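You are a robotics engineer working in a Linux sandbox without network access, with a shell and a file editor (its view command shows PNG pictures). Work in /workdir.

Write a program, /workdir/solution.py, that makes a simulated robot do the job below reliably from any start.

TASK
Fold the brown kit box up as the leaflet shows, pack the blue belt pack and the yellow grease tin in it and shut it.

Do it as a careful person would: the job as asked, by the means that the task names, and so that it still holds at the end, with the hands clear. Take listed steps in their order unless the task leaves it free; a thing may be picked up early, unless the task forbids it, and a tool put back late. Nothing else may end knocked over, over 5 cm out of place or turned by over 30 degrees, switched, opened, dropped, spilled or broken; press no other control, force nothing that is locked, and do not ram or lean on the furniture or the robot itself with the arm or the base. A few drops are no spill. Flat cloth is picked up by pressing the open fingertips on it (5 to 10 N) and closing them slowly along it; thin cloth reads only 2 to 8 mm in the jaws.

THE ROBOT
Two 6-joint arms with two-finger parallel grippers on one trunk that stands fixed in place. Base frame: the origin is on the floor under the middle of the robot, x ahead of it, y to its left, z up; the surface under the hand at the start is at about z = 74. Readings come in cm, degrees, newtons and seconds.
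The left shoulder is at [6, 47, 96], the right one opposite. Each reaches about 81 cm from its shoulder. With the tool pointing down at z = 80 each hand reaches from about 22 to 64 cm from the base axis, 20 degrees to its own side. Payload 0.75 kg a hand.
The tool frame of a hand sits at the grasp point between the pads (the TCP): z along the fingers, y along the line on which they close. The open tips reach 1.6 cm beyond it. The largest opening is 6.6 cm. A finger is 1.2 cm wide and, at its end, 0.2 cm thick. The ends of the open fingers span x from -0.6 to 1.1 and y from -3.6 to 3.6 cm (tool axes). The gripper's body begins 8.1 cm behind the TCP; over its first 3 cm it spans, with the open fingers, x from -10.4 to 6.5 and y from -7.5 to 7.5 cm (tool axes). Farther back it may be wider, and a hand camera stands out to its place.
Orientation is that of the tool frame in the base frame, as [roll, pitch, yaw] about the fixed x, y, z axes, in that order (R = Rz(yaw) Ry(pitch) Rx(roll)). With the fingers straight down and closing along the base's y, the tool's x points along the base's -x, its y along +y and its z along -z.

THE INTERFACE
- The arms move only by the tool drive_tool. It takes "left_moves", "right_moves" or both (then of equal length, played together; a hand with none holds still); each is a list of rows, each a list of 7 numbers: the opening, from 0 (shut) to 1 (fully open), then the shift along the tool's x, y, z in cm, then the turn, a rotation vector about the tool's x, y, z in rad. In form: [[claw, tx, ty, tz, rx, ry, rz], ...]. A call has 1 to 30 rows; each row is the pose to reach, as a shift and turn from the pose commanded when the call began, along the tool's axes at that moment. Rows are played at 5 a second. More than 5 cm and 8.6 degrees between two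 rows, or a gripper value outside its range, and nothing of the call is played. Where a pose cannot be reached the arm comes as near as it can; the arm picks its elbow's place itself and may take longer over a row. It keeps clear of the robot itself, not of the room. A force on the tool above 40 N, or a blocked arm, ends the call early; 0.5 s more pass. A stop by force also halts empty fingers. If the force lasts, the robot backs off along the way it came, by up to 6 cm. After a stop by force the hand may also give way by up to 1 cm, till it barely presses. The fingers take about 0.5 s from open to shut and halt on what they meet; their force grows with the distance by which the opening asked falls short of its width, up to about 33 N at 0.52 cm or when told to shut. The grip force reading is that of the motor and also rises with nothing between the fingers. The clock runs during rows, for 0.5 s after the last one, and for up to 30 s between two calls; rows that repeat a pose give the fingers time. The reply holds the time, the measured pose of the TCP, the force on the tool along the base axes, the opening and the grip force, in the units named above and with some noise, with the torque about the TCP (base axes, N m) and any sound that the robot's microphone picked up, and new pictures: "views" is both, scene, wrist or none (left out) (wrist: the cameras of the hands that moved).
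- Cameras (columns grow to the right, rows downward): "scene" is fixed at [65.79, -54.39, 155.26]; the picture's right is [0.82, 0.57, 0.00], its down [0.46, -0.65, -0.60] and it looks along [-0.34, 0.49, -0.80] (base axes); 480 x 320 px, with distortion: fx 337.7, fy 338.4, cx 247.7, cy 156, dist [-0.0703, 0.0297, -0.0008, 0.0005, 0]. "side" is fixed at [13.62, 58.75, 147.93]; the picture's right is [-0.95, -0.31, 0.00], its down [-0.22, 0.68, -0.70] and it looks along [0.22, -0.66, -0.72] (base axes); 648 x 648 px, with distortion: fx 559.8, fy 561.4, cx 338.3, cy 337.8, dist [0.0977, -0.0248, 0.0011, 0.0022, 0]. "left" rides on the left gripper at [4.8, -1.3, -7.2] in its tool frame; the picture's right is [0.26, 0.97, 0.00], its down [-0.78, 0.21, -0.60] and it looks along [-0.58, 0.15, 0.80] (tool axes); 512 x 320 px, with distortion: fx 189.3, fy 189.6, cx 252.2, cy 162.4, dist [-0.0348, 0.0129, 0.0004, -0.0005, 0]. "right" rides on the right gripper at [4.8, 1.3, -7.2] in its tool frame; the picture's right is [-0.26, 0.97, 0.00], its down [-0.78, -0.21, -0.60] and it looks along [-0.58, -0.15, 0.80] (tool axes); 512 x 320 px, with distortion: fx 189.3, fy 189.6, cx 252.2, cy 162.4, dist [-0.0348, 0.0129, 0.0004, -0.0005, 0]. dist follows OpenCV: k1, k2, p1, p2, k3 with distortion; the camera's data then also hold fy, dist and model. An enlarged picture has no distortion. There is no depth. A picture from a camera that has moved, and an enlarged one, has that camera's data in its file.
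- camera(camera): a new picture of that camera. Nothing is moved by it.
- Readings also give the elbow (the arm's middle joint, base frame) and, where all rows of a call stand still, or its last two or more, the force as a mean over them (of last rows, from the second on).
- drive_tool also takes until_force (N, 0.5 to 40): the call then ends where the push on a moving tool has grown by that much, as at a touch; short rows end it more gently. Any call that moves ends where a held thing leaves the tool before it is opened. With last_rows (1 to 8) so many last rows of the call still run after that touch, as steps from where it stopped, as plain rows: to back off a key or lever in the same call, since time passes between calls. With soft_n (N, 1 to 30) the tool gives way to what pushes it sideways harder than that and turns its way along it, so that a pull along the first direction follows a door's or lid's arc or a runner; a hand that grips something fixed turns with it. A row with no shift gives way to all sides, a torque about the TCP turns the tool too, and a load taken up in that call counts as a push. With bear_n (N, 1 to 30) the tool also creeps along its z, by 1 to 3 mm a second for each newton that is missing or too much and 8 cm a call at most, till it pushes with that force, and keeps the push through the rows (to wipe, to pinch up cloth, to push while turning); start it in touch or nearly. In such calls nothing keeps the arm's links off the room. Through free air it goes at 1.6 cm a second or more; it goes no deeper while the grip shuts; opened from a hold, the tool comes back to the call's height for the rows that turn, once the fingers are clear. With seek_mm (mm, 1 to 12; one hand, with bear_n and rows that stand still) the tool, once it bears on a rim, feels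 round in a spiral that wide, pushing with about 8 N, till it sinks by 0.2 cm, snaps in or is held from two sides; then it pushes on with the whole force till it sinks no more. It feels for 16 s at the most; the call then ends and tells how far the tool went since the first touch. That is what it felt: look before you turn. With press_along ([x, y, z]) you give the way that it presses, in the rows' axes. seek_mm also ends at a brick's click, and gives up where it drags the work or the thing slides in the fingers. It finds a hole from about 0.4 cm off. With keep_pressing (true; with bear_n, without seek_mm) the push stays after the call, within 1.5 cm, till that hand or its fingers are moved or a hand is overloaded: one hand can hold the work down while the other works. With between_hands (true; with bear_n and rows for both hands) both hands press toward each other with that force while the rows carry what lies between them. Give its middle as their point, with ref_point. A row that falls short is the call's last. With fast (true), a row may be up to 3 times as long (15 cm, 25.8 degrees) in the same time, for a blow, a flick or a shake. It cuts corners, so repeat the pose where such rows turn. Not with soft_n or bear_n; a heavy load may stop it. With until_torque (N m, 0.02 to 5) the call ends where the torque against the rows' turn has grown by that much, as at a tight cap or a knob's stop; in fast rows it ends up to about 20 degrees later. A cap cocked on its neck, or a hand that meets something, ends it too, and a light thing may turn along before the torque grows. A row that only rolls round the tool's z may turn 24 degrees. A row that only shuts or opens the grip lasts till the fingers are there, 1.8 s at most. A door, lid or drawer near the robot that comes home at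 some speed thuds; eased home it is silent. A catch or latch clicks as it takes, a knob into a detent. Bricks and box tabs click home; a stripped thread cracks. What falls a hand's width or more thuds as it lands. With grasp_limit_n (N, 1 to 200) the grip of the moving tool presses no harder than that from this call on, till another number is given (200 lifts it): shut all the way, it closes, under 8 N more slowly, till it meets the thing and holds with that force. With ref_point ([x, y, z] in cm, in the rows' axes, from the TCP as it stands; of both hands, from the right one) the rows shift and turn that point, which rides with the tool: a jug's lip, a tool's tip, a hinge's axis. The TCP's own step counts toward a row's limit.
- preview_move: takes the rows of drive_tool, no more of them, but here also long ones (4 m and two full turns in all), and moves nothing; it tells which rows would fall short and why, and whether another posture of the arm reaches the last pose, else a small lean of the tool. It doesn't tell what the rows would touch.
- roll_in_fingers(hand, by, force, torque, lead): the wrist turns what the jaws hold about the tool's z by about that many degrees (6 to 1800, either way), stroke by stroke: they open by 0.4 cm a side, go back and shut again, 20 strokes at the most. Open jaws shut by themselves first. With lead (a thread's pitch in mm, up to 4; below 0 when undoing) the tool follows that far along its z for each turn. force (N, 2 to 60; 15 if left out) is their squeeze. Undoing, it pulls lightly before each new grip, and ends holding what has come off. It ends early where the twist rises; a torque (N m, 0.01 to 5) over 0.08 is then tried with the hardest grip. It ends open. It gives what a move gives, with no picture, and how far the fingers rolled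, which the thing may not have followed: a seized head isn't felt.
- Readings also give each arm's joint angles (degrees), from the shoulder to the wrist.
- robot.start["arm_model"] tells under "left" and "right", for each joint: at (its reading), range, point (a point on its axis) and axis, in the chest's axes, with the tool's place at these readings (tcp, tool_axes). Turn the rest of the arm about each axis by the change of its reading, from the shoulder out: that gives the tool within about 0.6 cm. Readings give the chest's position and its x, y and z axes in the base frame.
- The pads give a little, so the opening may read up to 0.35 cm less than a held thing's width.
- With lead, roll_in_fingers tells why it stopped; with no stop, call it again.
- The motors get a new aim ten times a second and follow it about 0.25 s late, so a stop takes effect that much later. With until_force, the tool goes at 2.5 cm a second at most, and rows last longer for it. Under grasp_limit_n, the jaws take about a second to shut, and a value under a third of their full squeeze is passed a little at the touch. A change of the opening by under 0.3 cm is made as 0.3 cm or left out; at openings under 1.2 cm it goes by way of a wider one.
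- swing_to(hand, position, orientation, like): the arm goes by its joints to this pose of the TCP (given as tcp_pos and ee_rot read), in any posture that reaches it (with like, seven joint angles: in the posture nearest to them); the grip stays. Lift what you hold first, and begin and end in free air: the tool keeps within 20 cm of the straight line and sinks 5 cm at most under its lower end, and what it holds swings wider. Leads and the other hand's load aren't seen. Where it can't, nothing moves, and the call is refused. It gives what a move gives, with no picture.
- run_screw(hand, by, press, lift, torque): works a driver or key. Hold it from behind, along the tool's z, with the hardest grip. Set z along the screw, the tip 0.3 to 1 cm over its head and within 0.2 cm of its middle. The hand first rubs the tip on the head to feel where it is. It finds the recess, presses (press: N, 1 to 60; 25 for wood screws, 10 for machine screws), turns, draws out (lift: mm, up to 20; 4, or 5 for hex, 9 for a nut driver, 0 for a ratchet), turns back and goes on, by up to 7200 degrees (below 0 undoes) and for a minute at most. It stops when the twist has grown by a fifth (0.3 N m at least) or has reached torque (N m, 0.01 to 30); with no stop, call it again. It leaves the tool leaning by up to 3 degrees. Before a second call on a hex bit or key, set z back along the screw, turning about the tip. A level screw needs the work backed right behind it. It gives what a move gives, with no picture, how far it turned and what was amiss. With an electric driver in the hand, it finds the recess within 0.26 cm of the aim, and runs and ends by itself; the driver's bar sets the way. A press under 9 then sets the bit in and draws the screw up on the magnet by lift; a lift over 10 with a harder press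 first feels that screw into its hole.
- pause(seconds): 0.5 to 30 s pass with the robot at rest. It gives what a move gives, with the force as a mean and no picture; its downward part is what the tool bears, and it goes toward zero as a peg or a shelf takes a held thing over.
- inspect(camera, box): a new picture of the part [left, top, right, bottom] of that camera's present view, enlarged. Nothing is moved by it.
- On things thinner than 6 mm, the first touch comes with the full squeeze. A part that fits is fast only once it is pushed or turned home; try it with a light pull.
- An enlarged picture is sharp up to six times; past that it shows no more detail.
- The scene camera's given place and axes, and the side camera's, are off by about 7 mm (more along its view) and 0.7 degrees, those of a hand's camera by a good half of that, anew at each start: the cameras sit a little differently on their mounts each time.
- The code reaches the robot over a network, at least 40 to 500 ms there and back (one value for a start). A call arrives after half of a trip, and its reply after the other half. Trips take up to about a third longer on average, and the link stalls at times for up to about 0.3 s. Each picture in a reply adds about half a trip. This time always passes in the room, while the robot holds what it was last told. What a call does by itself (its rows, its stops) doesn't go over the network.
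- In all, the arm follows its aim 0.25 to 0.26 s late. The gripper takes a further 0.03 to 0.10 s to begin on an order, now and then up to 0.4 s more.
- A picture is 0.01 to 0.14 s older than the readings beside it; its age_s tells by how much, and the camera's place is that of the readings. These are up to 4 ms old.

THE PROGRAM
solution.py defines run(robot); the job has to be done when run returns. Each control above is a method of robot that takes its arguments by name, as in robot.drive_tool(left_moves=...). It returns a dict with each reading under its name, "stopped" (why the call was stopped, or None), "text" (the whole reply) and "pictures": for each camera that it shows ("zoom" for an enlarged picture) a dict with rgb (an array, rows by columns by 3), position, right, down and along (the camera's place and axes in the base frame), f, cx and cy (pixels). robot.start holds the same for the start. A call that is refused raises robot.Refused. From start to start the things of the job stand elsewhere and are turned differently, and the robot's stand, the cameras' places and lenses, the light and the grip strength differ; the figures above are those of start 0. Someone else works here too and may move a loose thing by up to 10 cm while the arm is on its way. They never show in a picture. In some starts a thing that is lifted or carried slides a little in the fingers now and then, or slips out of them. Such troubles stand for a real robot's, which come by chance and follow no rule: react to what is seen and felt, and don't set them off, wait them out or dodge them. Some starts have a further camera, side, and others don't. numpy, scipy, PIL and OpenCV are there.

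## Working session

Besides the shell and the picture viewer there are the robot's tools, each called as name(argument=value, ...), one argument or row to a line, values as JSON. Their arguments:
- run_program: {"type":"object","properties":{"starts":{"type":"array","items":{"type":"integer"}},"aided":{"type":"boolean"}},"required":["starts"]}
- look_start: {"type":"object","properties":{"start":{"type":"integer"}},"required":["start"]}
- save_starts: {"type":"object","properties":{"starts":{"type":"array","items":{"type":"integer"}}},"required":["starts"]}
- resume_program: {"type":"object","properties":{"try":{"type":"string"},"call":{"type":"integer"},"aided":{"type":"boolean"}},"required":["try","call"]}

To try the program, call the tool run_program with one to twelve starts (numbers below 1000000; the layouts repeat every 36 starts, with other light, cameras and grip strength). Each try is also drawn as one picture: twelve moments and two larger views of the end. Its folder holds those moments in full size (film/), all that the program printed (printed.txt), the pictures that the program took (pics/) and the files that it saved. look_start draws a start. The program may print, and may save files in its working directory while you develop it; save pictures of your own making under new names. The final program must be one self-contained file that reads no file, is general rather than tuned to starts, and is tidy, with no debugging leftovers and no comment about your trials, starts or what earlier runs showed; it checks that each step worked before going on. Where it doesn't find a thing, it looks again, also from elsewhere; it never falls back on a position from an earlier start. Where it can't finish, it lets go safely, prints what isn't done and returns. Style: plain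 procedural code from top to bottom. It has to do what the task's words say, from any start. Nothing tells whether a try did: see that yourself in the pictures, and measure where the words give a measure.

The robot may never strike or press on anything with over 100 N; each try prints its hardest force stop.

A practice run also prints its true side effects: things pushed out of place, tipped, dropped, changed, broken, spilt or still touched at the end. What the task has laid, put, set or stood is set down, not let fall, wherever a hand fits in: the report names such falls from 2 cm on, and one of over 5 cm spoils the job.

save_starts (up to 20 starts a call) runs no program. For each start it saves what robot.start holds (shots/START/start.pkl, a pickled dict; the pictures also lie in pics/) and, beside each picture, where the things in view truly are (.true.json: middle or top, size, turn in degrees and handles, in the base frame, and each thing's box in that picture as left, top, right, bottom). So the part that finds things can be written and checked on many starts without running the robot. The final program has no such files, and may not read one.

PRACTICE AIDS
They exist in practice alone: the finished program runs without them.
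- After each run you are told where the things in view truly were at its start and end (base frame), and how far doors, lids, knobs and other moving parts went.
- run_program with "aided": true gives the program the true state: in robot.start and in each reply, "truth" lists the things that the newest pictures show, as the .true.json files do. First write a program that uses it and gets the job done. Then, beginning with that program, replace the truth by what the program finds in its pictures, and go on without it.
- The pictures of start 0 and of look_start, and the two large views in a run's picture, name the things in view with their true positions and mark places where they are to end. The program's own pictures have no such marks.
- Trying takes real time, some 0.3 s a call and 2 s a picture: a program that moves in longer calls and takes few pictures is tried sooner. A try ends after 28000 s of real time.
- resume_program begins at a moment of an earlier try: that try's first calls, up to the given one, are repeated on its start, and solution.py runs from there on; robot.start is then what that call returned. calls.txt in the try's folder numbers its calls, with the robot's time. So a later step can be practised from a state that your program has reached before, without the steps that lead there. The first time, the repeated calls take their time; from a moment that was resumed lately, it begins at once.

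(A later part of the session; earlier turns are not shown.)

View /workdir/v/a.png

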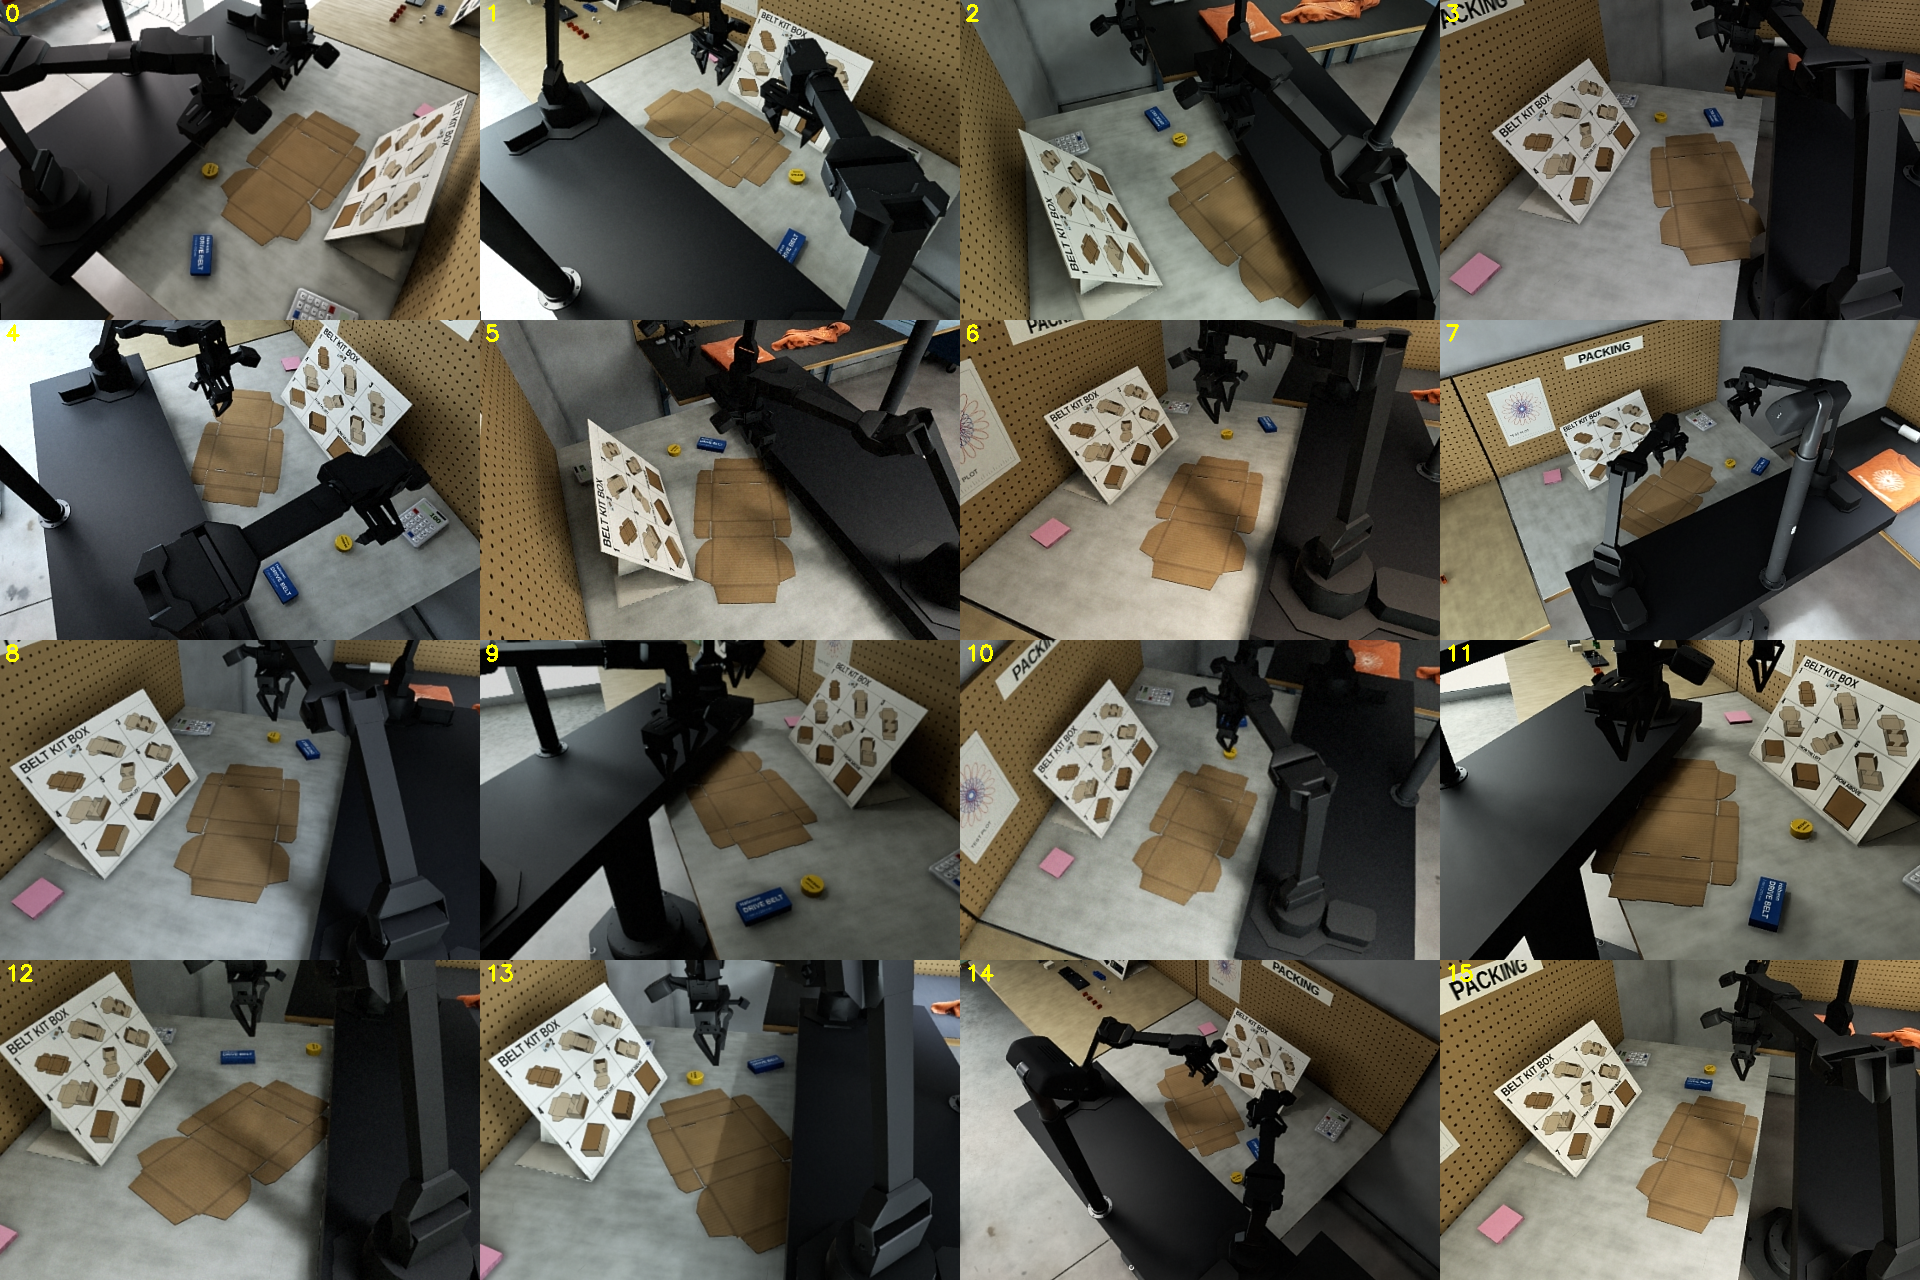

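View /workdir/v/b.png

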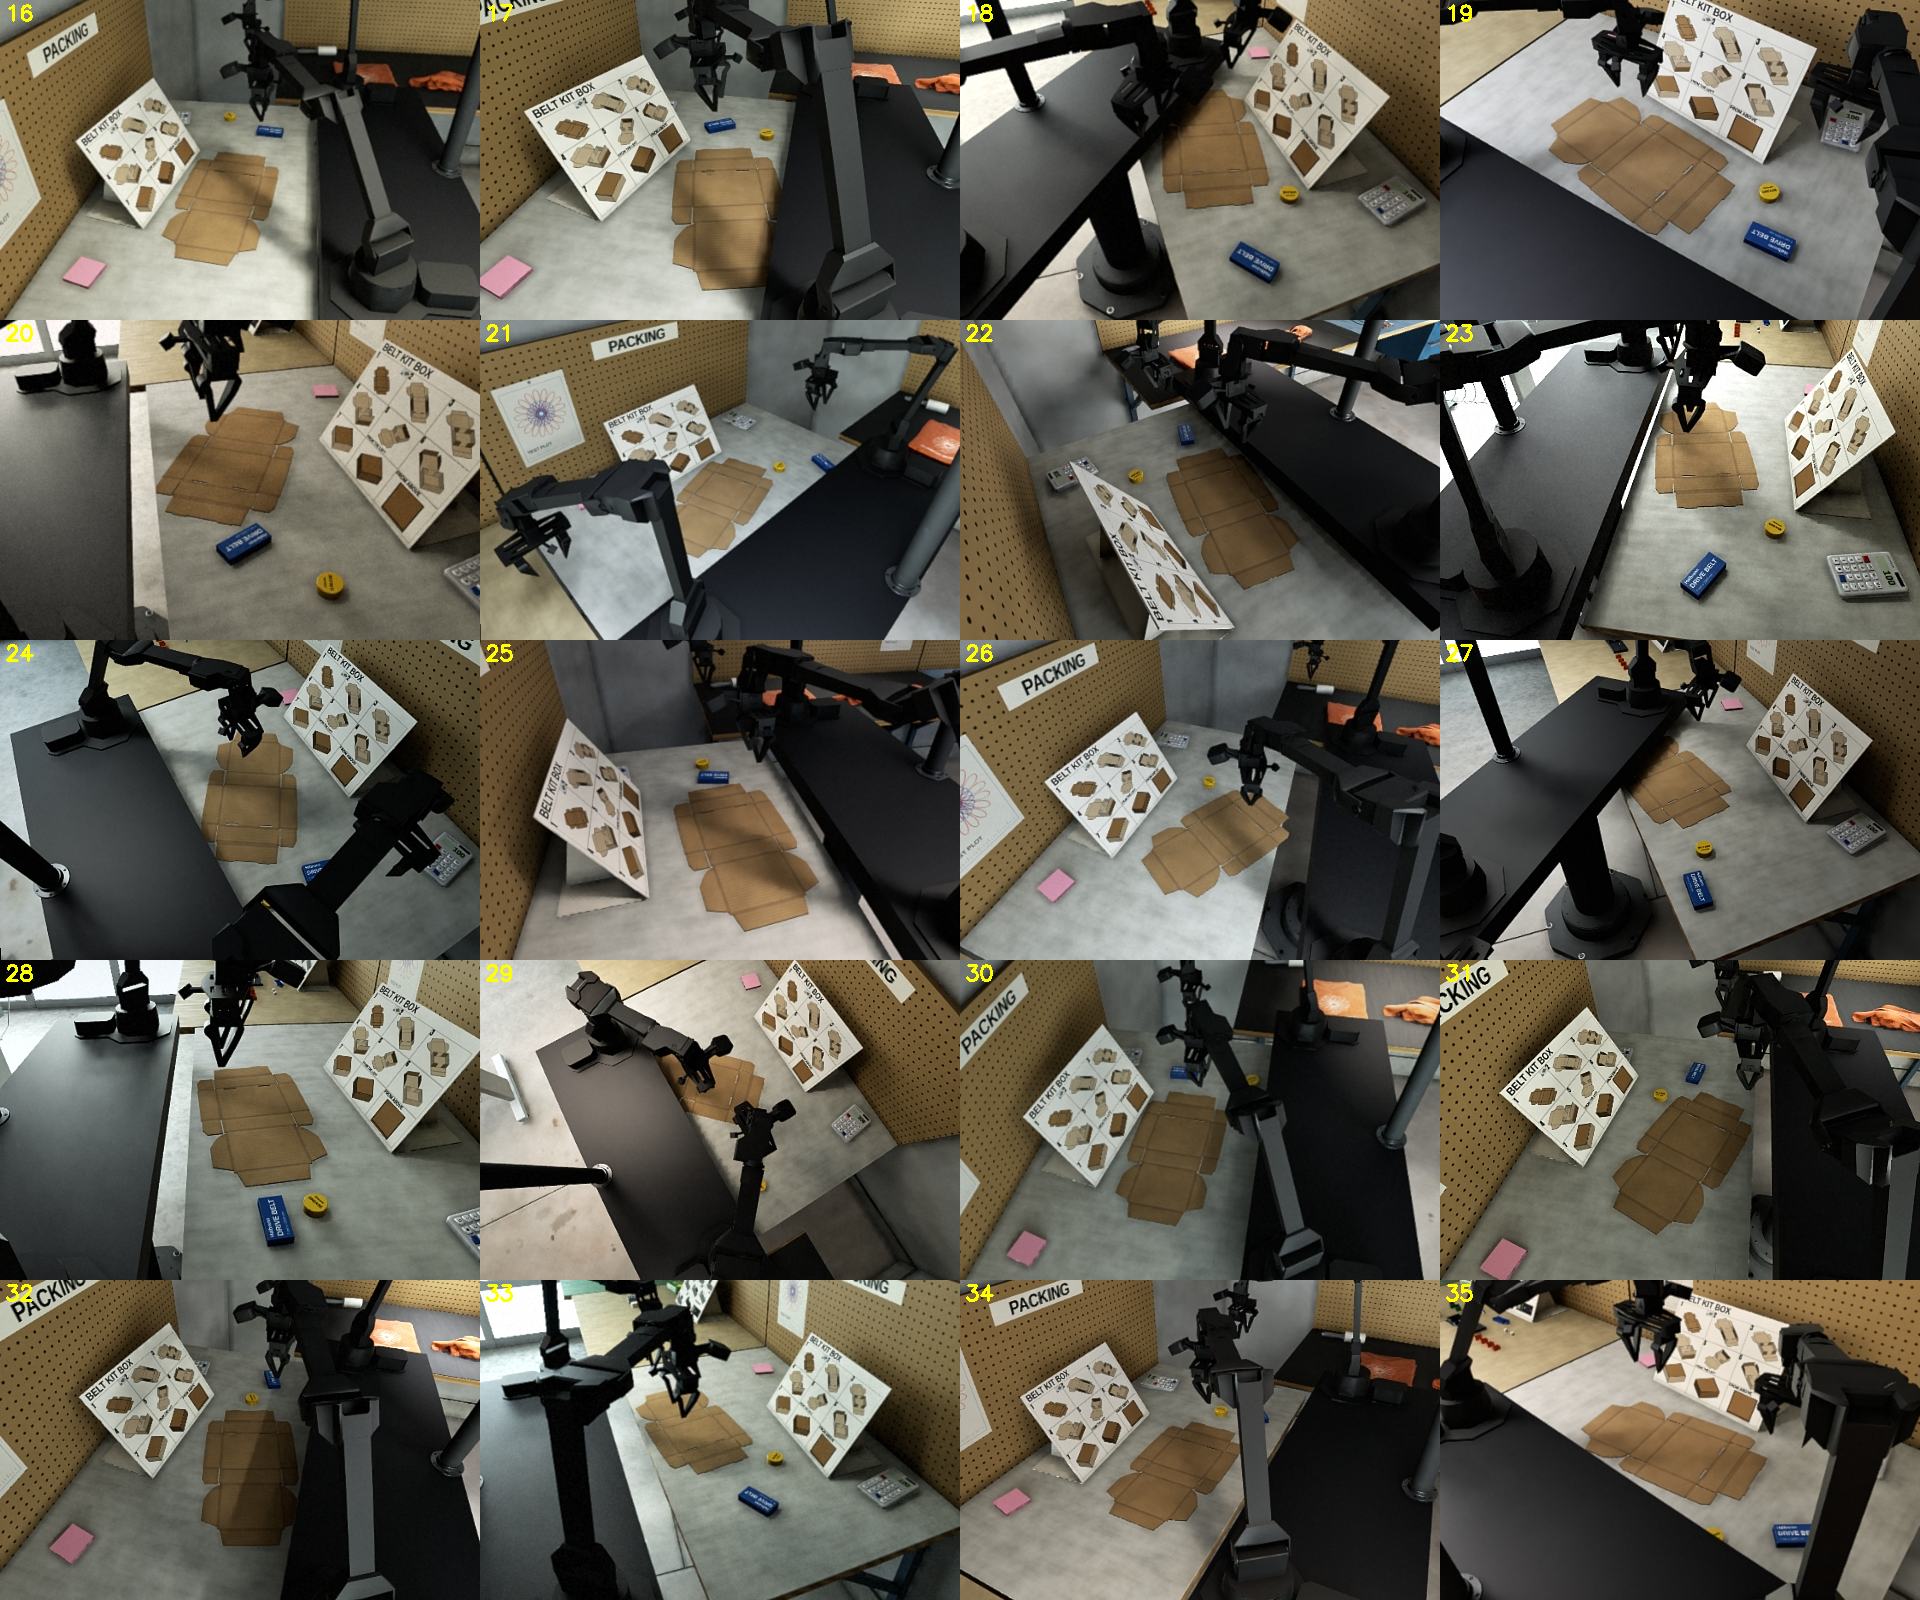

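View /workdir/v/c.png

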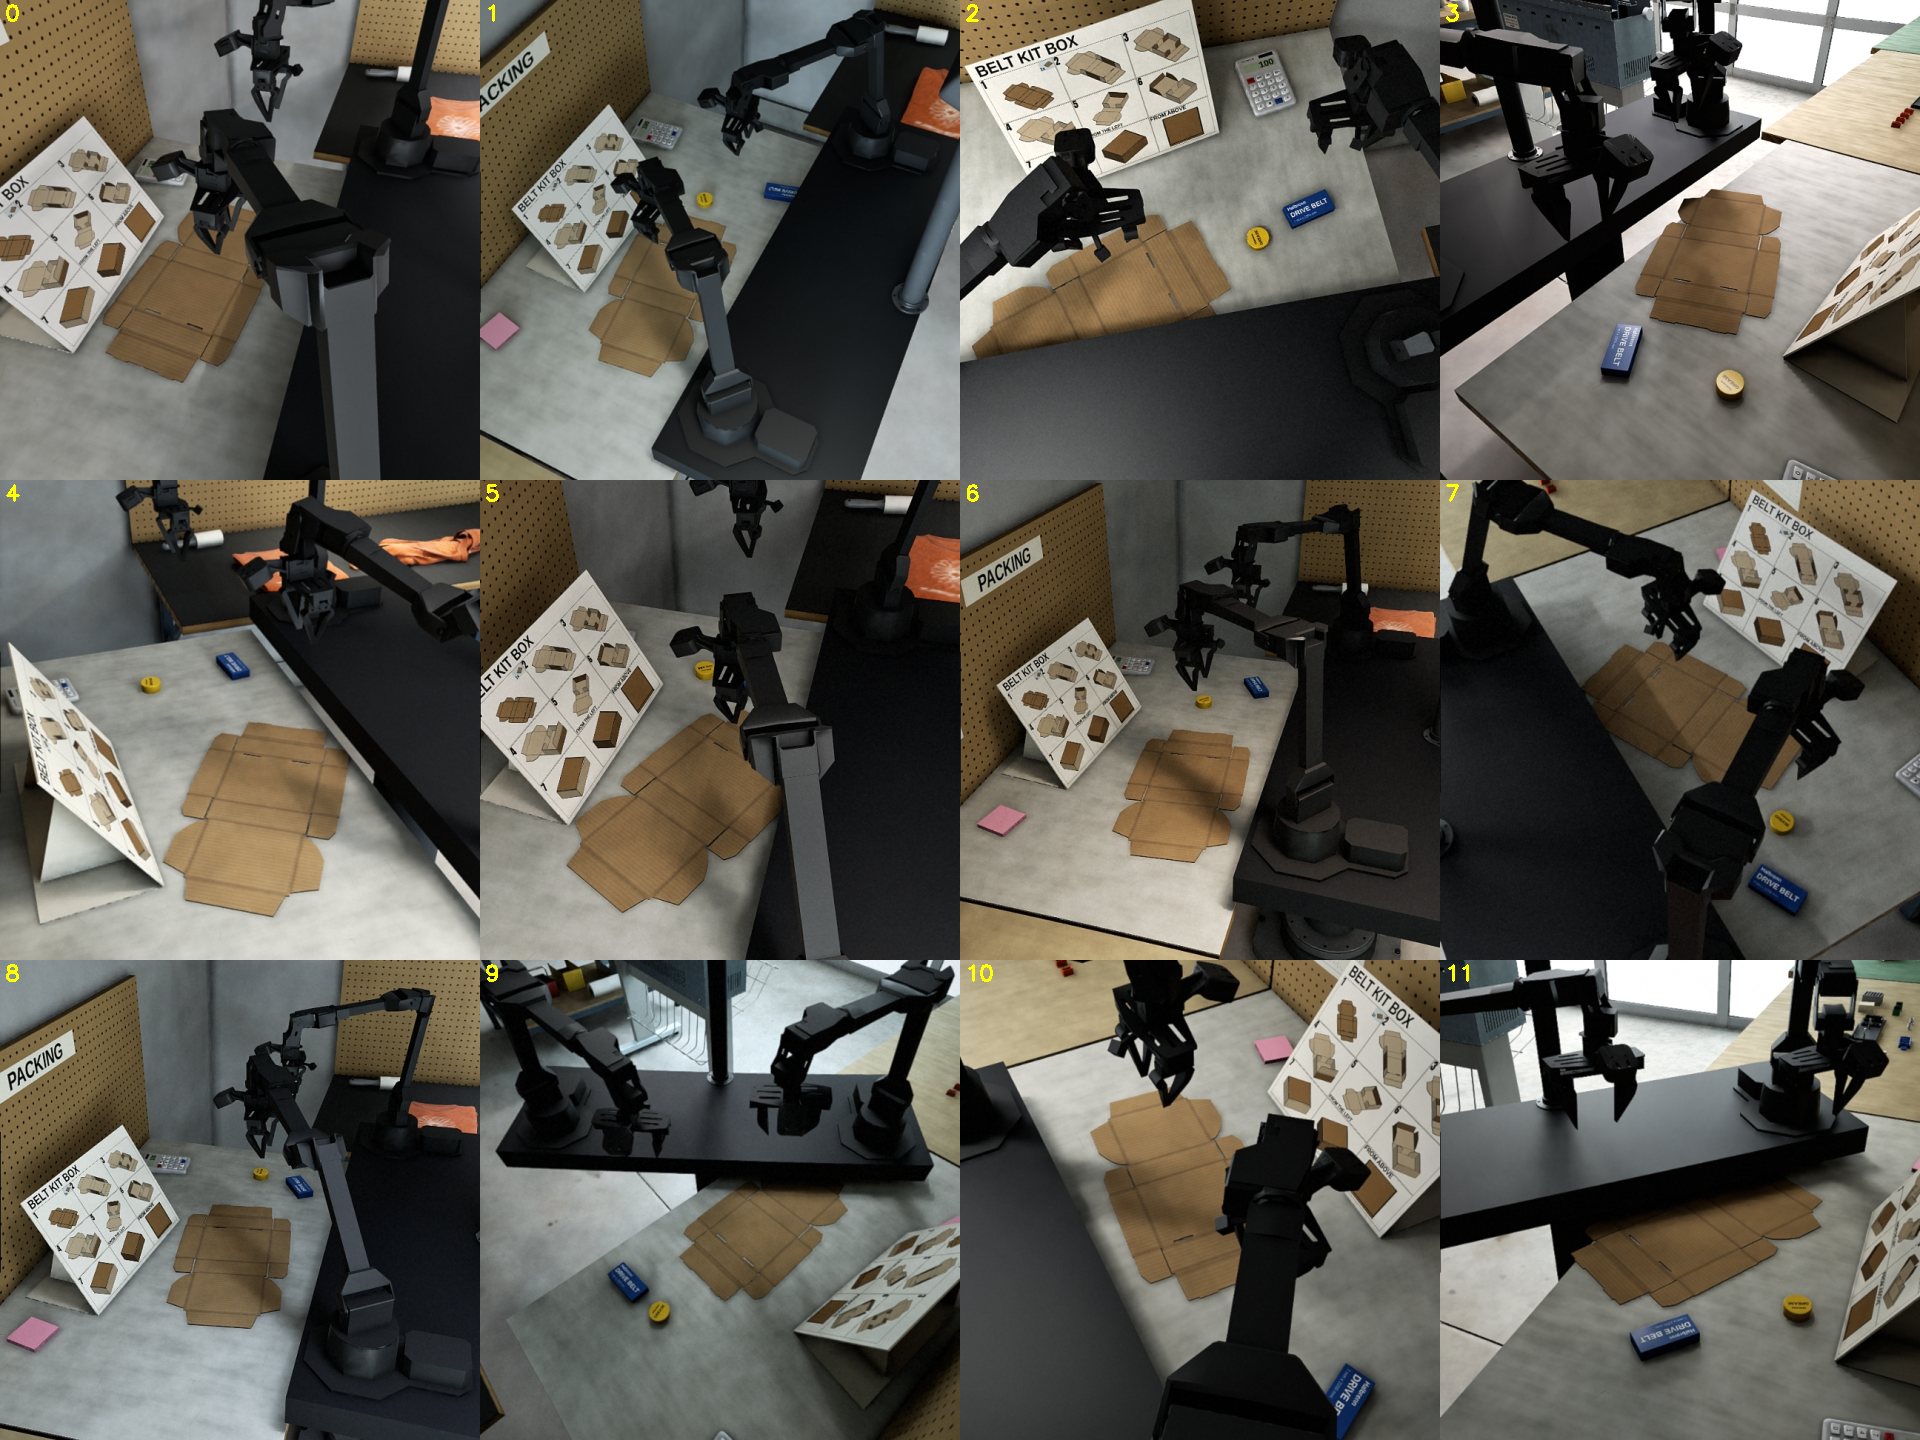

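```bash
cd /workdir; cat > solution.py <<'E'
def run(robot):
    print([a for a in dir(robot) if not a.startswith('_')])
    print(robot.start.keys())
    for b in ([20,0,200,180],[170,0,350,180],[20,100,200,280],[170,80,350,260],[10,0,360,260]):
        r=robot.inspect(camera='side',box=b)
        print(r['text'], {k:(v if k!='rgb' else v.shape) for k,v in r['pictures']['zoom'].items()})
    r=robot.camera(camera='scene')
    print(r.keys())
    print(r.get('truth'))
E
```

```text
(no output)
```

run_program(
  starts=[2],
  aided=true,
)

```text
start 2: the program ran to its end; ended at 1 s after 6 calls; force stops 0; side effects: none; picture: runs/003_start2/film.png
truly, at the start (base frame, cm): brown kit box middle [26.0, 0.8, 74.1], turned 20.0 degrees; blue belt pack middle [38.1, -39.3, 75.0], turned -76.0 degrees; brown kit box inside top [25.9, 1.0, 74.3], turned 20.0 degrees; yellow grease tin middle [33.4, -27.2, 75.0], turned 11.0 degrees; brown kit box front wall middle [29.4, -8.9, 74.1], turned to -0.0 degrees (shut 90.0, open 0.0); brown kit box right side middle [37.1, 4.7, 74.1], turned to -0.0 degrees (shut 90.0, open 0.0); brown kit box back wall middle [22.5, 10.5, 74.1], turned to -0.0 degrees (shut 90.0, open 0.0); brown kit box wall top middle [30.4, -11.8, 74.1], turned to -0.0 degrees (shut 90.0, open 0.0); brown kit box right front ear middle [40.5, -4.9, 74.1], turned to -0.0 degrees (shut 90.0, open 0.0); brown kit box left side middle [14.8, -3.2, 74.1], turned to -0.0 degrees (shut 90.0, open 0.0); brown kit box inner wall middle [31.4, -14.5, 74.1], turned to -0.0 degrees (shut 90.0, open 0.0); brown kit box right back ear middle [33.7, 14.4, 74.1], turned to 0.0 degrees (shut 90.0, open 0.0); brown kit box left front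 ear middle [18.3, -12.8, 74.1], turned to -0.0 degrees (shut 90.0, open 0.0); brown kit box lid middle [19.2, 19.8, 74.1], turned to -0.0 degrees (shut 90.0, open 0.0); brown kit box right lid wing middle [29.2, 23.7, 74.1], turned to 0.0 degrees (shut 90.0, open 0.0); calculator middle [70.1, -36.5, 75.0], turned -81.0 degrees
truly, at the end (base frame, cm): brown kit box middle [26.0, 0.8, 74.1], turned 20.0 degrees; blue belt pack middle [38.1, -39.3, 75.0], turned -76.0 degrees; brown kit box inside top [25.9, 1.0, 74.3], turned 20.0 degrees; yellow grease tin middle [33.4, -27.2, 75.0], turned 11.0 degrees; brown kit box front wall middle [29.4, -8.9, 74.1], turned to -0.0 degrees (shut 90.0, open 0.0); brown kit box right side middle [37.1, 4.7, 74.1], turned to -0.0 degrees (shut 90.0, open 0.0); brown kit box back wall middle [22.5, 10.5, 74.1], turned to -0.0 degrees (shut 90.0, open 0.0); brown kit box wall top middle [30.4, -11.8, 74.1], turned to -0.0 degrees (shut 90.0, open 0.0); brown kit box right front ear middle [40.5, -4.9, 74.1], turned to -0.0 degrees (shut 90.0, open 0.0); brown kit box left side middle [14.8, -3.2, 74.1], turned to -0.0 degrees (shut 90.0, open 0.0); brown kit box inner wall middle [31.4, -14.5, 74.1], turned to -0.0 degrees (shut 90.0, open 0.0); brown kit box right back ear middle [33.7, 14.4, 74.1], turned to 0.0 degrees (shut 90.0, open 0.0); brown kit box left front ear middle [18.3, -12.8, 74.1], turned to -0.0 degrees (shut 90.0, open 0.0); brown kit box lid middle [19.2, 19.8, 74.1], turned to -0.0 degrees (shut 90.0, open 0.0); brown kit box right lid wing middle [29.2, 23.7, 74.1], turned to 0.0 degrees (shut 90.0, open 0.0); calculator middle [70.1, -36.5, 75.0], turned -81.0 degrees
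truly, parts that move: brown kit box front wall turns from 90 (shut) to 0 (open) degrees: -0 at the start, -0 to -0 on the way, -0 at the end; brown kit box right side turns from 90 (shut) to 0 (open) degrees: -0 at the start, -0 to -0 on the way, -0 at the end; brown kit box back wall turns from 90 (shut) to 0 (open) degrees: -0 at the start, -0 to -0 on the way, -0 at the end; brown kit box wall top turns from 90 (shut) to 0 (open) degrees: -0 at the start, -0 to -0 on the way, -0 at the end; brown kit box right front ear turns from 90 (shut) to 0 (open) degrees: -0 at the start, -0 to -0 on the way, -0 at the end; brown kit box left side turns from 90 (shut) to 0 (open) degrees: -0 at the start, -0 to -0 on the way, -0 at the end; brown kit box inner wall turns from 90 (shut) to 0 (open) degrees: -0 at the start, -0 to -0 on the way, -0 at the end; brown kit box right back ear turns from 90 (shut) to 0 (open) degrees: 0 at the start, 0 to 0 on the way, 0 at the end
1.0, 74.3], 'size': [15.6, 11.6], 'yaw': 20.0}, {'name': 'yellow grease tin', 'centre': [33.4, -27.2, 75.0], 'size': [4.7, 4.7, 2.0], 'yaw': 11.0, 'tilt': 0, 'foot_top_z': [74.0, 76.0]}, {'name': 'brown kit box front wall', 'centre': [29.4, -8.9, 74.1], 'moves': 'turns', 'axis': [-0.94, -0.33, 0.0], 'pivot': [28.5, -6.4, 74.1], 'now': -0.0, 'shut_open': [90.0, 0.0]}, {'name': 'brown kit box right side', 'centre': [37.1, 4.7, 74.1], 'moves': 'turns', 'axis': [0.33, -0.94, 0.0], 'pivot': [34.6, 3.9, 74.1], 'now': -0.0, 'shut_open': [90.0, 0.0]}, {'name': 'brown kit box back wall', 'centre': [22.5, 10.5, 74.1], 'moves': 'turns', 'axis': [0.94, 0.33, 0.0], 'pivot': [23.4, 8.0, 74.1], 'now': -0.0, 'shut_open': [90.0, 0.0]}, {'name': 'brown kit box wall top', 'centre': [30.4, -11.8, 74.1], 'moves': 'turns', 'axis':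 [-0.94, -0.33, 0.0], 'pivot': [30.3, -11.4, 74.1], 'now': -0.0, 'shut_open': [90.0, 0.0]}, {'name': 'brown kit box right front ear', 'centre': [40.5, -4.9, 74.1], 'handles': [[40.9, -7.2, 74.1]], 'moves': 'turns', 'axis': [-0.94, -0.33, 0.0], 'pivot': [39.6, -2.1, 74.1], 'now': -0.0, 'shut_open': [90.0, 0.0]}, {'name': 'brown kit box left side', 'centre': [14.8, -3.2, 74.1], 'moves': 'turns', 'axis': [-0.33, 0.94, 0.0], 'pivot': [17.3, -2.3, 74.1], 'now': -0.0, 'shut_open': [90.0, 0.0]}, {'name': 'brown kit box inner wall', 'centre': [31.4, -14.5, 74.1], 'handles': [[32.0, -16.2, 74.1]], 'moves': 'turns', 'axis': [-0.94, -0.33, 0.0], 'pivot': [30.5, -12.1, 74.1], 'now': -0.0, 'shut_open': [90.0, 0.0]}, {'name': 'brown kit box right back ear', 'centre': [33.7, 14.4, 74.1], 'handles': [[32.5, 16.4, 74.1]], 'moves': 'turns', 'axis': [0.94, 0.33, 0.0], 'pivot': [34.7, 11.7, 74.1], 'now': 0.0, 'shut_open': [90.0, 0.0]}, {'name': 'brown kit box left front ear', 'centre': [18.3, -12.8, 74.1], 'handles': [[20.0, -14.6, 74.1]], 'moves': 'turns', 'axis': [-0.94, -0.33, 0.0], 'pivot': [17.2, -10.1, 74.1], 'now': -0.0, 'shut_open': [90.0, 0.0]}, {'name': 'brown kit box lid', 'centre': [19.2, 19.8, 74.1], 'moves': 'turns', 'axis': [0.94, 0.33, 0.0], 'pivot': [21.6, 13.0, 74.1], 'now': -0.0, 'shut_open': [90.0, 0.0]}, {'name': 'brown kit box right lid wing', 'centre': [29.2, 23.7, 74.1], 'handles': [[30.4, 25.4, 74.1]], 'moves': 'turns', 'axis': [0.33, -0.94, 0.0], 'pivot': [27.4, 22.7, 74.1], 'now': 0.0, 'shut_open': [90.0, 0.0]}, {'name': 'calculator', 'centre': [70.1, -36.5, 75.0], 'size': [10.0, 14.5, 2.0], 'yaw': -81.0, 'tilt': 0, 'foot_top_z': [74.0, 76.0]}]
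```

```bash
cd /workdir; ls -R runs | head -50; head -c 3000 runs/003_start2/printed.txt; cat runs/003_start2/calls.txt
```

```text
runs:
003_start2

runs/003_start2:
calls.txt
film
film.png
pics
printed.txt
solution.py

runs/003_start2/film:
00_0s.png
01_0s.png
02_0s.png
03_0s.png
04_0s.png
05_0s.png
06_0s.png
07_0s.png
08_0s.png
09_1s.png
10_1s.png
11_1s.png

runs/003_start2/pics:
000_left.json
000_left.png
000_right.json
000_right.png
000_scene.json
000_scene.png
000_side.json
000_side.png
001_zoom.json
001_zoom.png
002_zoom.json
002_zoom.png
003_zoom.json
003_zoom.png
004_zoom.json
004_zoom.png
005_zoom.json
005_zoom.png
006_scene.json
006_scene.png
['Refused', 'start']
dict_keys(['stopped', 'text', 'time', 'left_tcp_pos', 'left_ee_rot', 'left_force', 'left_ft_torque', 'left_gripper_width', 'left_grip_force', 'left_joint angles', 'left_elbow', 'right_tcp_pos', 'right_ee_rot', 'right_force', 'right_ft_torque', 'right_gripper_width', 'right_grip_force', 'right_joint angles', 'right_elbow', 'chest position', 'chest axes', 'truth', 'pictures', 'arm_model'])
3.67 times; it has an f, cx and cy of its own {'position': array([  2.01, -11.81, 179.52]), 'right': array([-0.1812, -0.9835,  0.    ]), 'down': array([-0.9433,  0.1738, -0.2828]), 'along': array([ 0.2781, -0.0512, -0.9592]), 'f': 2551.6, 'cx': 1146.1, 'cy': 1212.7, 'age_s': 0.052, 'rgb': (648, 648, 3)}
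3.63 times; it has an f, cx and cy of its own {'position': array([  2.01, -11.81, 179.52]), 'right': array([-0.1812, -0.9835,  0.    ]), 'down': array([-0.9433,  0.1738, -0.2828]), 'along': array([ 0.2781, -0.0512, -0.9592]), 'f': 2522.1, 'cx': 605.9, 'cy': 1206.6, 'age_s': 0.022, 'rgb': (648, 648, 3)}
3.65 times; it has an f, cx and cy of its own {'position': array([  2.01, -11.81, 179.52]), 'right': array([-0.1812, -0.9835,  0.    ]), 'down': array([-0.9433,  0.1738, -0.2828]), 'along': array([ 0.2781, -0.0512, -0.9592]), 'f': 2538.5, 'cx': 1145.7, 'cy': 855.5, 'age_s': 0.028, 'rgb': (648, 648, 3)}
3.62 times; it has an f, cx and cy of its own {'position': array([  2.01, -11.81, 179.52]), 'right': array([-0.1812, -0.9835,  0.    ]), 'down': array([-0.9433,  0.1738, -0.2828]), 'along': array([ 0.2781, -0.0512, -0.9592]), 'f': 2513.9, 'cx': 605.7, 'cy': 923.1, 'age_s': 0.041, 'rgb': (648, 648, 3)}
1.88 times; it has an f, cx and cy of its own {'position': array([  2.01, -11.81, 179.52]), 'right': array([-0.1812, -0.9835,  0.    ]), 'down': array([-0.9433,  0.1738, -0.2828]), 'along': array([ 0.2781, -0.0512, -0.9592]), 'f': 1308.3, 'cx': 607.1, 'cy': 629.2, 'age_s': 0.021, 'rgb': (648, 648, 3)}
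dict_keys(['stopped', 'text', 'taken', 'truth', 'pictures'])
[{'name': 'brown kit box', 'centre': [26.0, 0.8, 74.1], 'size': [18.3, 15.3, 0.3], 'yaw': 20.0, 'tilt': 0, 'foot_top_z': [74.0, 74.3]}, {'name': 'blue belt pack', 'centre': [38.1, -39.3, 75.0], 'size': [10.0, 4.8, 2.0], 'yaw': -76.0, 'tilt': 0, 'foot_top_z': [74.0, 76.0]}, {'name': 'brown kit box inside', 'top': [25.9, 1.0, 74.3], 'size': [15.6, 11.6], 'yaw': 20.0}, {'name': 'yellow grease tin', 'centre': [33.4, -27.2, 75.0], 'size': [4.7, 4.7, 2.0], 'yaw': 11.0, 'tilt': 0, 'foot_top_z': [74.0, 76.0]}, {'name': 'brown kit box front wall', 'centre': [29.4, -8.9, 74.1], 'moves': 'turns', 'axis': [-0.94, -0.33, 0.0], 'pivot': [28.5, -6.4, 74.1], 'now': -0.0, 'shut_open': [90.0, 0.0]}, {'name': 'brown kit box right side', 'centre': [37.1, 4.7, 74.1], 'moves': 'turns', 'axis': [0.33, -0.94, 0.0], 'pivot': [34.6, 3.9, 74.1], 'now': -0.0, 'shut_open': [90.0, 0.0]}, {'name': 'brown kit box back wall', 'centre': [22.5, 10.5, 74.1], 'moves': 'turns', 'axis': [0.94, 0.33, 0.0], 'pivot': [23.4, 8.0, 74.1]1 0.1 s inspect
2 0.1 s inspect
3 0.3 s inspect
4 0.3 s inspect
5 0.4 s inspect
6 0.5 s camera
```

```bash
cd /workdir; python3 -c "
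import cv2,numpy as np
p='runs/003_start2/pics/'
im=[cv2.imread(p+f'00{i}_zoom.png') for i in (1,2,3,4)]
cv2.imwrite('v/a.png',np.vstack([np.hstack(im[:2]),np.hstack(im[2:])]))"
```

```text
(no output)
```

View /workdir/v/a.png

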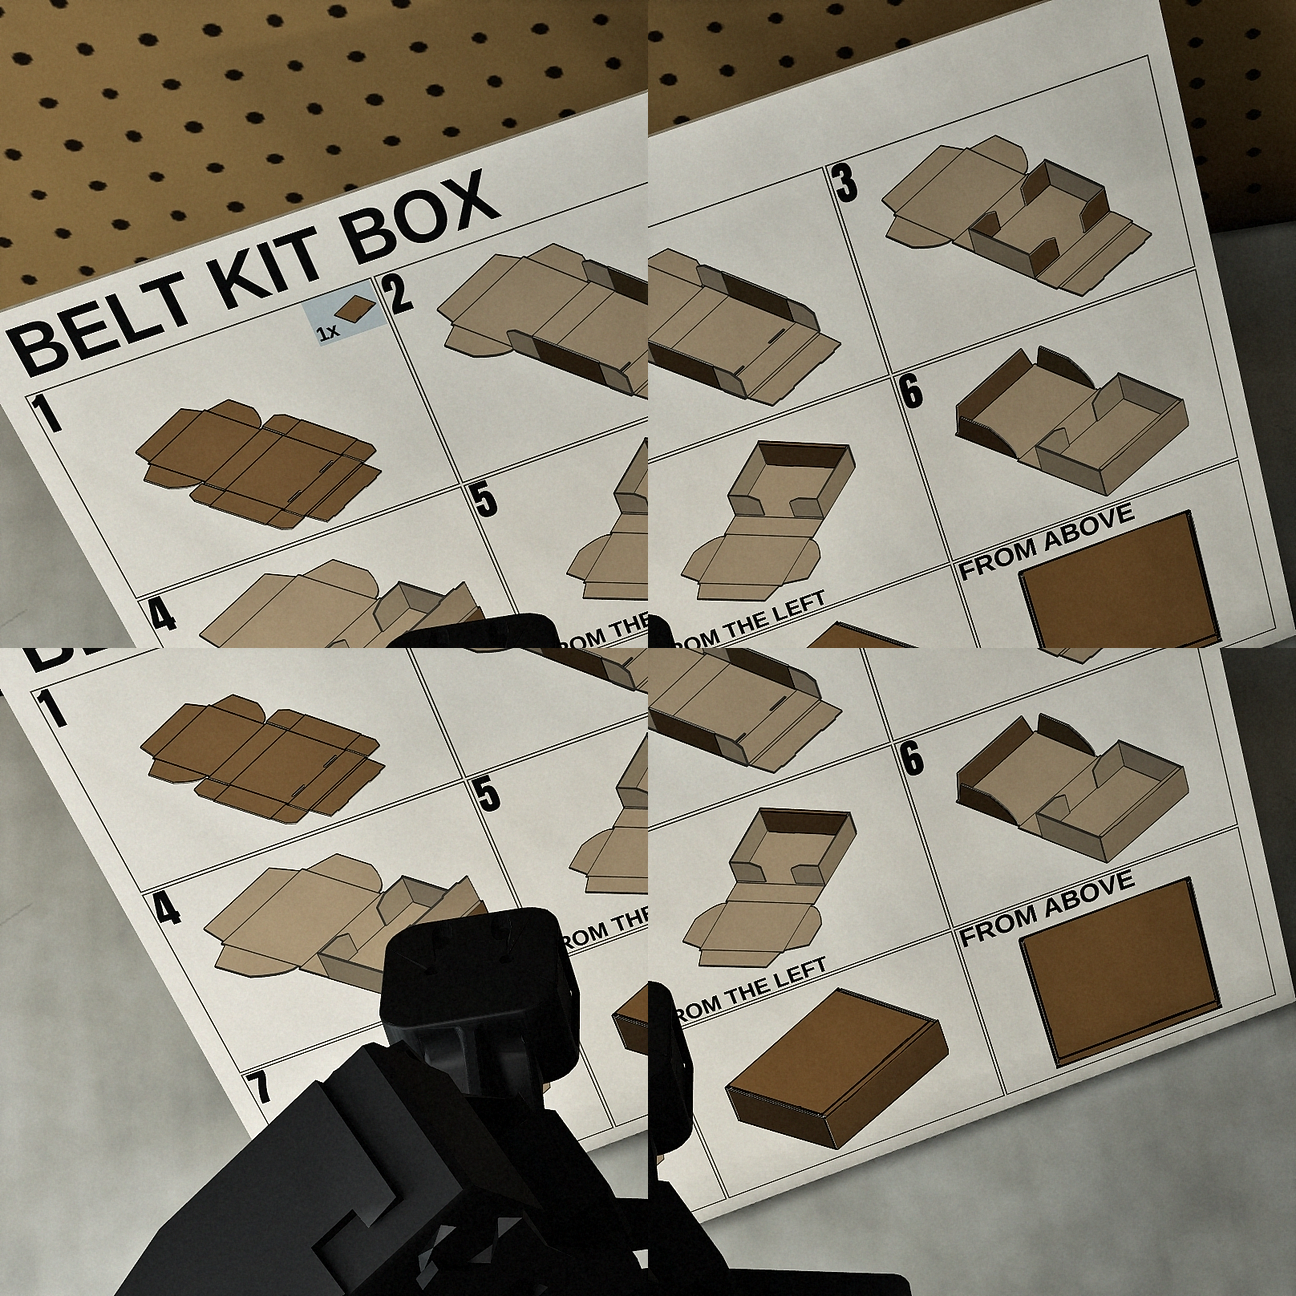

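```bash
cd /workdir; cat > dev/lib0.py <<'E'
import numpy as np, cv2, json, pickle
from scipy.spatial.transform import Rotation as Rot
np.set_printoptions(precision=2, suppress=True, linewidth=200)
def A(*a): return np.array(a,float)
def unit(v): v=np.asarray(v,float); return v/np.linalg.norm(v)
def frame(z,y):
    z=unit(z); y=np.asarray(y,float); y=unit(y-z*(y@z)); return np.column_stack([np.cross(y,z),y,z])
S={}
def meas(r,h): return np.array(r[h+'_tcp_pos'],float), Rot.from_euler('xyz',r[h+'_ee_rot'],degrees=True).as_matrix()
def init(robot):
    S['robot']=robot; S['r']=robot.start
    for h in ('left','right'):
        p,R=meas(robot.start,h); S[h]=dict(p=p,R=R,g=min(1,robot.start[h+'_gripper_width']/6.59))
def interp(c,wps,step,dstep):
    out=[];p,R,g=c['p'],c['R'],c['g']
    for (p1,R1,g1) in wps:
        rv=Rot.from_matrix(R.T@R1).as_rotvec()
        n=max(1,int(np.ceil(max(np.linalg.norm(p1-p)/step,np.degrees(np.linalg.norm(rv))/dstep)-1e-6)))
        for i in range(1,n+1): out.append((p+(p1-p)*i/n,R@Rot.from_rotvec(rv*i/n).as_matrix(),g1))
        p,R,g=p1,R1,g1
    return out
def go(left=None,right=None,step=3,dstep=8,hold=0,verbose=False,**kw):
    paths={h:interp(S[h],w,step,dstep) for h,w in (('left',left),('right',right)) if w}
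    n=max(len(p) for p in paths.values())+hold
    for h in paths: paths[h]+= [paths[h][-1]]*(n-len(paths[h]))
    for k in range(0,n,30):
        args={}
        for h,P in paths.items():
            c=S[h]
            args[h+'_moves']=[[float(g),*map(float,c['R'].T@(p-c['p'])),*map(float,Rot.from_matrix(c['R'].T@R).as_rotvec())] for p,R,g in P[k:k+30]]
        r=S['robot'].drive_tool(**args,**kw); S['r']=r
        if verbose: print(r['text'])
        for h,P in paths.items():
            p,R,g=P[k:k+30][-1]
            if r['stopped']: p,R=meas(r,h)
            S[h]=dict(p=p,R=R,g=g)
        if r['stopped']: print('STOP',r['stopped']); break
    return r
def show(tag,hs=('left','right')):
    r=S['r']
    for h in hs:
        p,R=meas(r,h)
        print(tag,h[0],'cmd',S[h]['p'],'err',p-S[h]['p'],'rot',np.degrees(Rot.from_matrix(R@S[h]['R'].T).as_rotvec()).round(1),'F',r[h+'_force'],'w',r[h+'_gripper_width'])
def project(c,P):
    P=np.atleast_2d(P)-c['position']; z=P@c['along']; x=P@c['right']/z; y=P@c['down']/z
    if 'dist' in c:
        k1,k2,p1,p2,k3=c['dist']; r2=x*x+y*y; k=1+k1*r2+k2*r2**2+k3*r2**3
        x,y=x*k+2*p1*x*y+p2*(r2+2*x*x),y*k+p1*(r2+2*y*y)+2*p2*x*y
    return np.column_stack([c['f']*x+c['cx'],c.get('fy',c['f'])*y+c['cy']])
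def zoom(cam,P,rad):
    c=S['robot'].start['pictures'][cam]; u=project(c,P)[0]; d=np.linalg.norm(P-c['position']); w=c['f']*rad/d
    H,W=c['rgb'].shape[:2]; a=W/H
    b=[max(0,u[0]-w*a),max(0,u[1]-w),min(W,u[0]+w*a),min(H,u[1]+w)]
    return S['robot'].inspect(camera=cam,box=[int(v) for v in b])
E
cat > dev/e1.py <<'E'
def run(robot):
    init(robot)
    c=robot.start['pictures']['side']
    print(c['position'],c['along'])
    D=frame([0,0,-1],[0,1,0])
    P=A(38,-8,92)
    go(left=[(A(30,35,100),D,1)],right=[(P,D,1)],verbose=True,hold=2); show('a')
    v=unit(P-c['position']); up=unit(A(0,0,1)-v*v[2]); s=np.cross(up,v)
    for R,g in ((frame(-up,s),1),(frame(-up,s),0),(frame(-up,v),0)):
        if R[0,0]>0: R=R@np.diag([-1,-1,1])
        go(right=[(P,R,g)],hold=3); show('b',['right'])
        r=zoom('side',P+up*7,13)
        r=zoom('side',P+up*1,5)
        print(S['r']['right_tcp_pos'],S['r']['right_ee_rot'],S['r']['right_joint angles'])
        r=robot.camera(camera='right')
    print(robot.preview_move(right_moves=[[0,0,0,10,0,0,0],[0,-50,0,10,0,0,0]]))
    go(right=[(A(38,0,90),D,0)],hold=2); show('c',['right'])
    go(right=[(A(38,0,73),D,0)],step=0.7,until_force=6,verbose=True); show('d',['right'])
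    go(right=[(S['right']['p'],S['right']['R'],0)],hold=5,verbose=True); show('d',['right'])
    go(right=[(S['right']['p'],S['right']['R'],0)],hold=5,bear_n=8,keep_pressing=True,verbose=True); show('d',['right'])
    print(S['r'].keys()); print(len(S['r'].get('truth',[])))
    go(right=[(S['right']['p']+A(0,0,5),S['right']['R'],0)],hold=5,verbose=True); show('d',['right'])
E
cat dev/lib0.py dev/e1.py > solution.py
```

```text
(no output)
```

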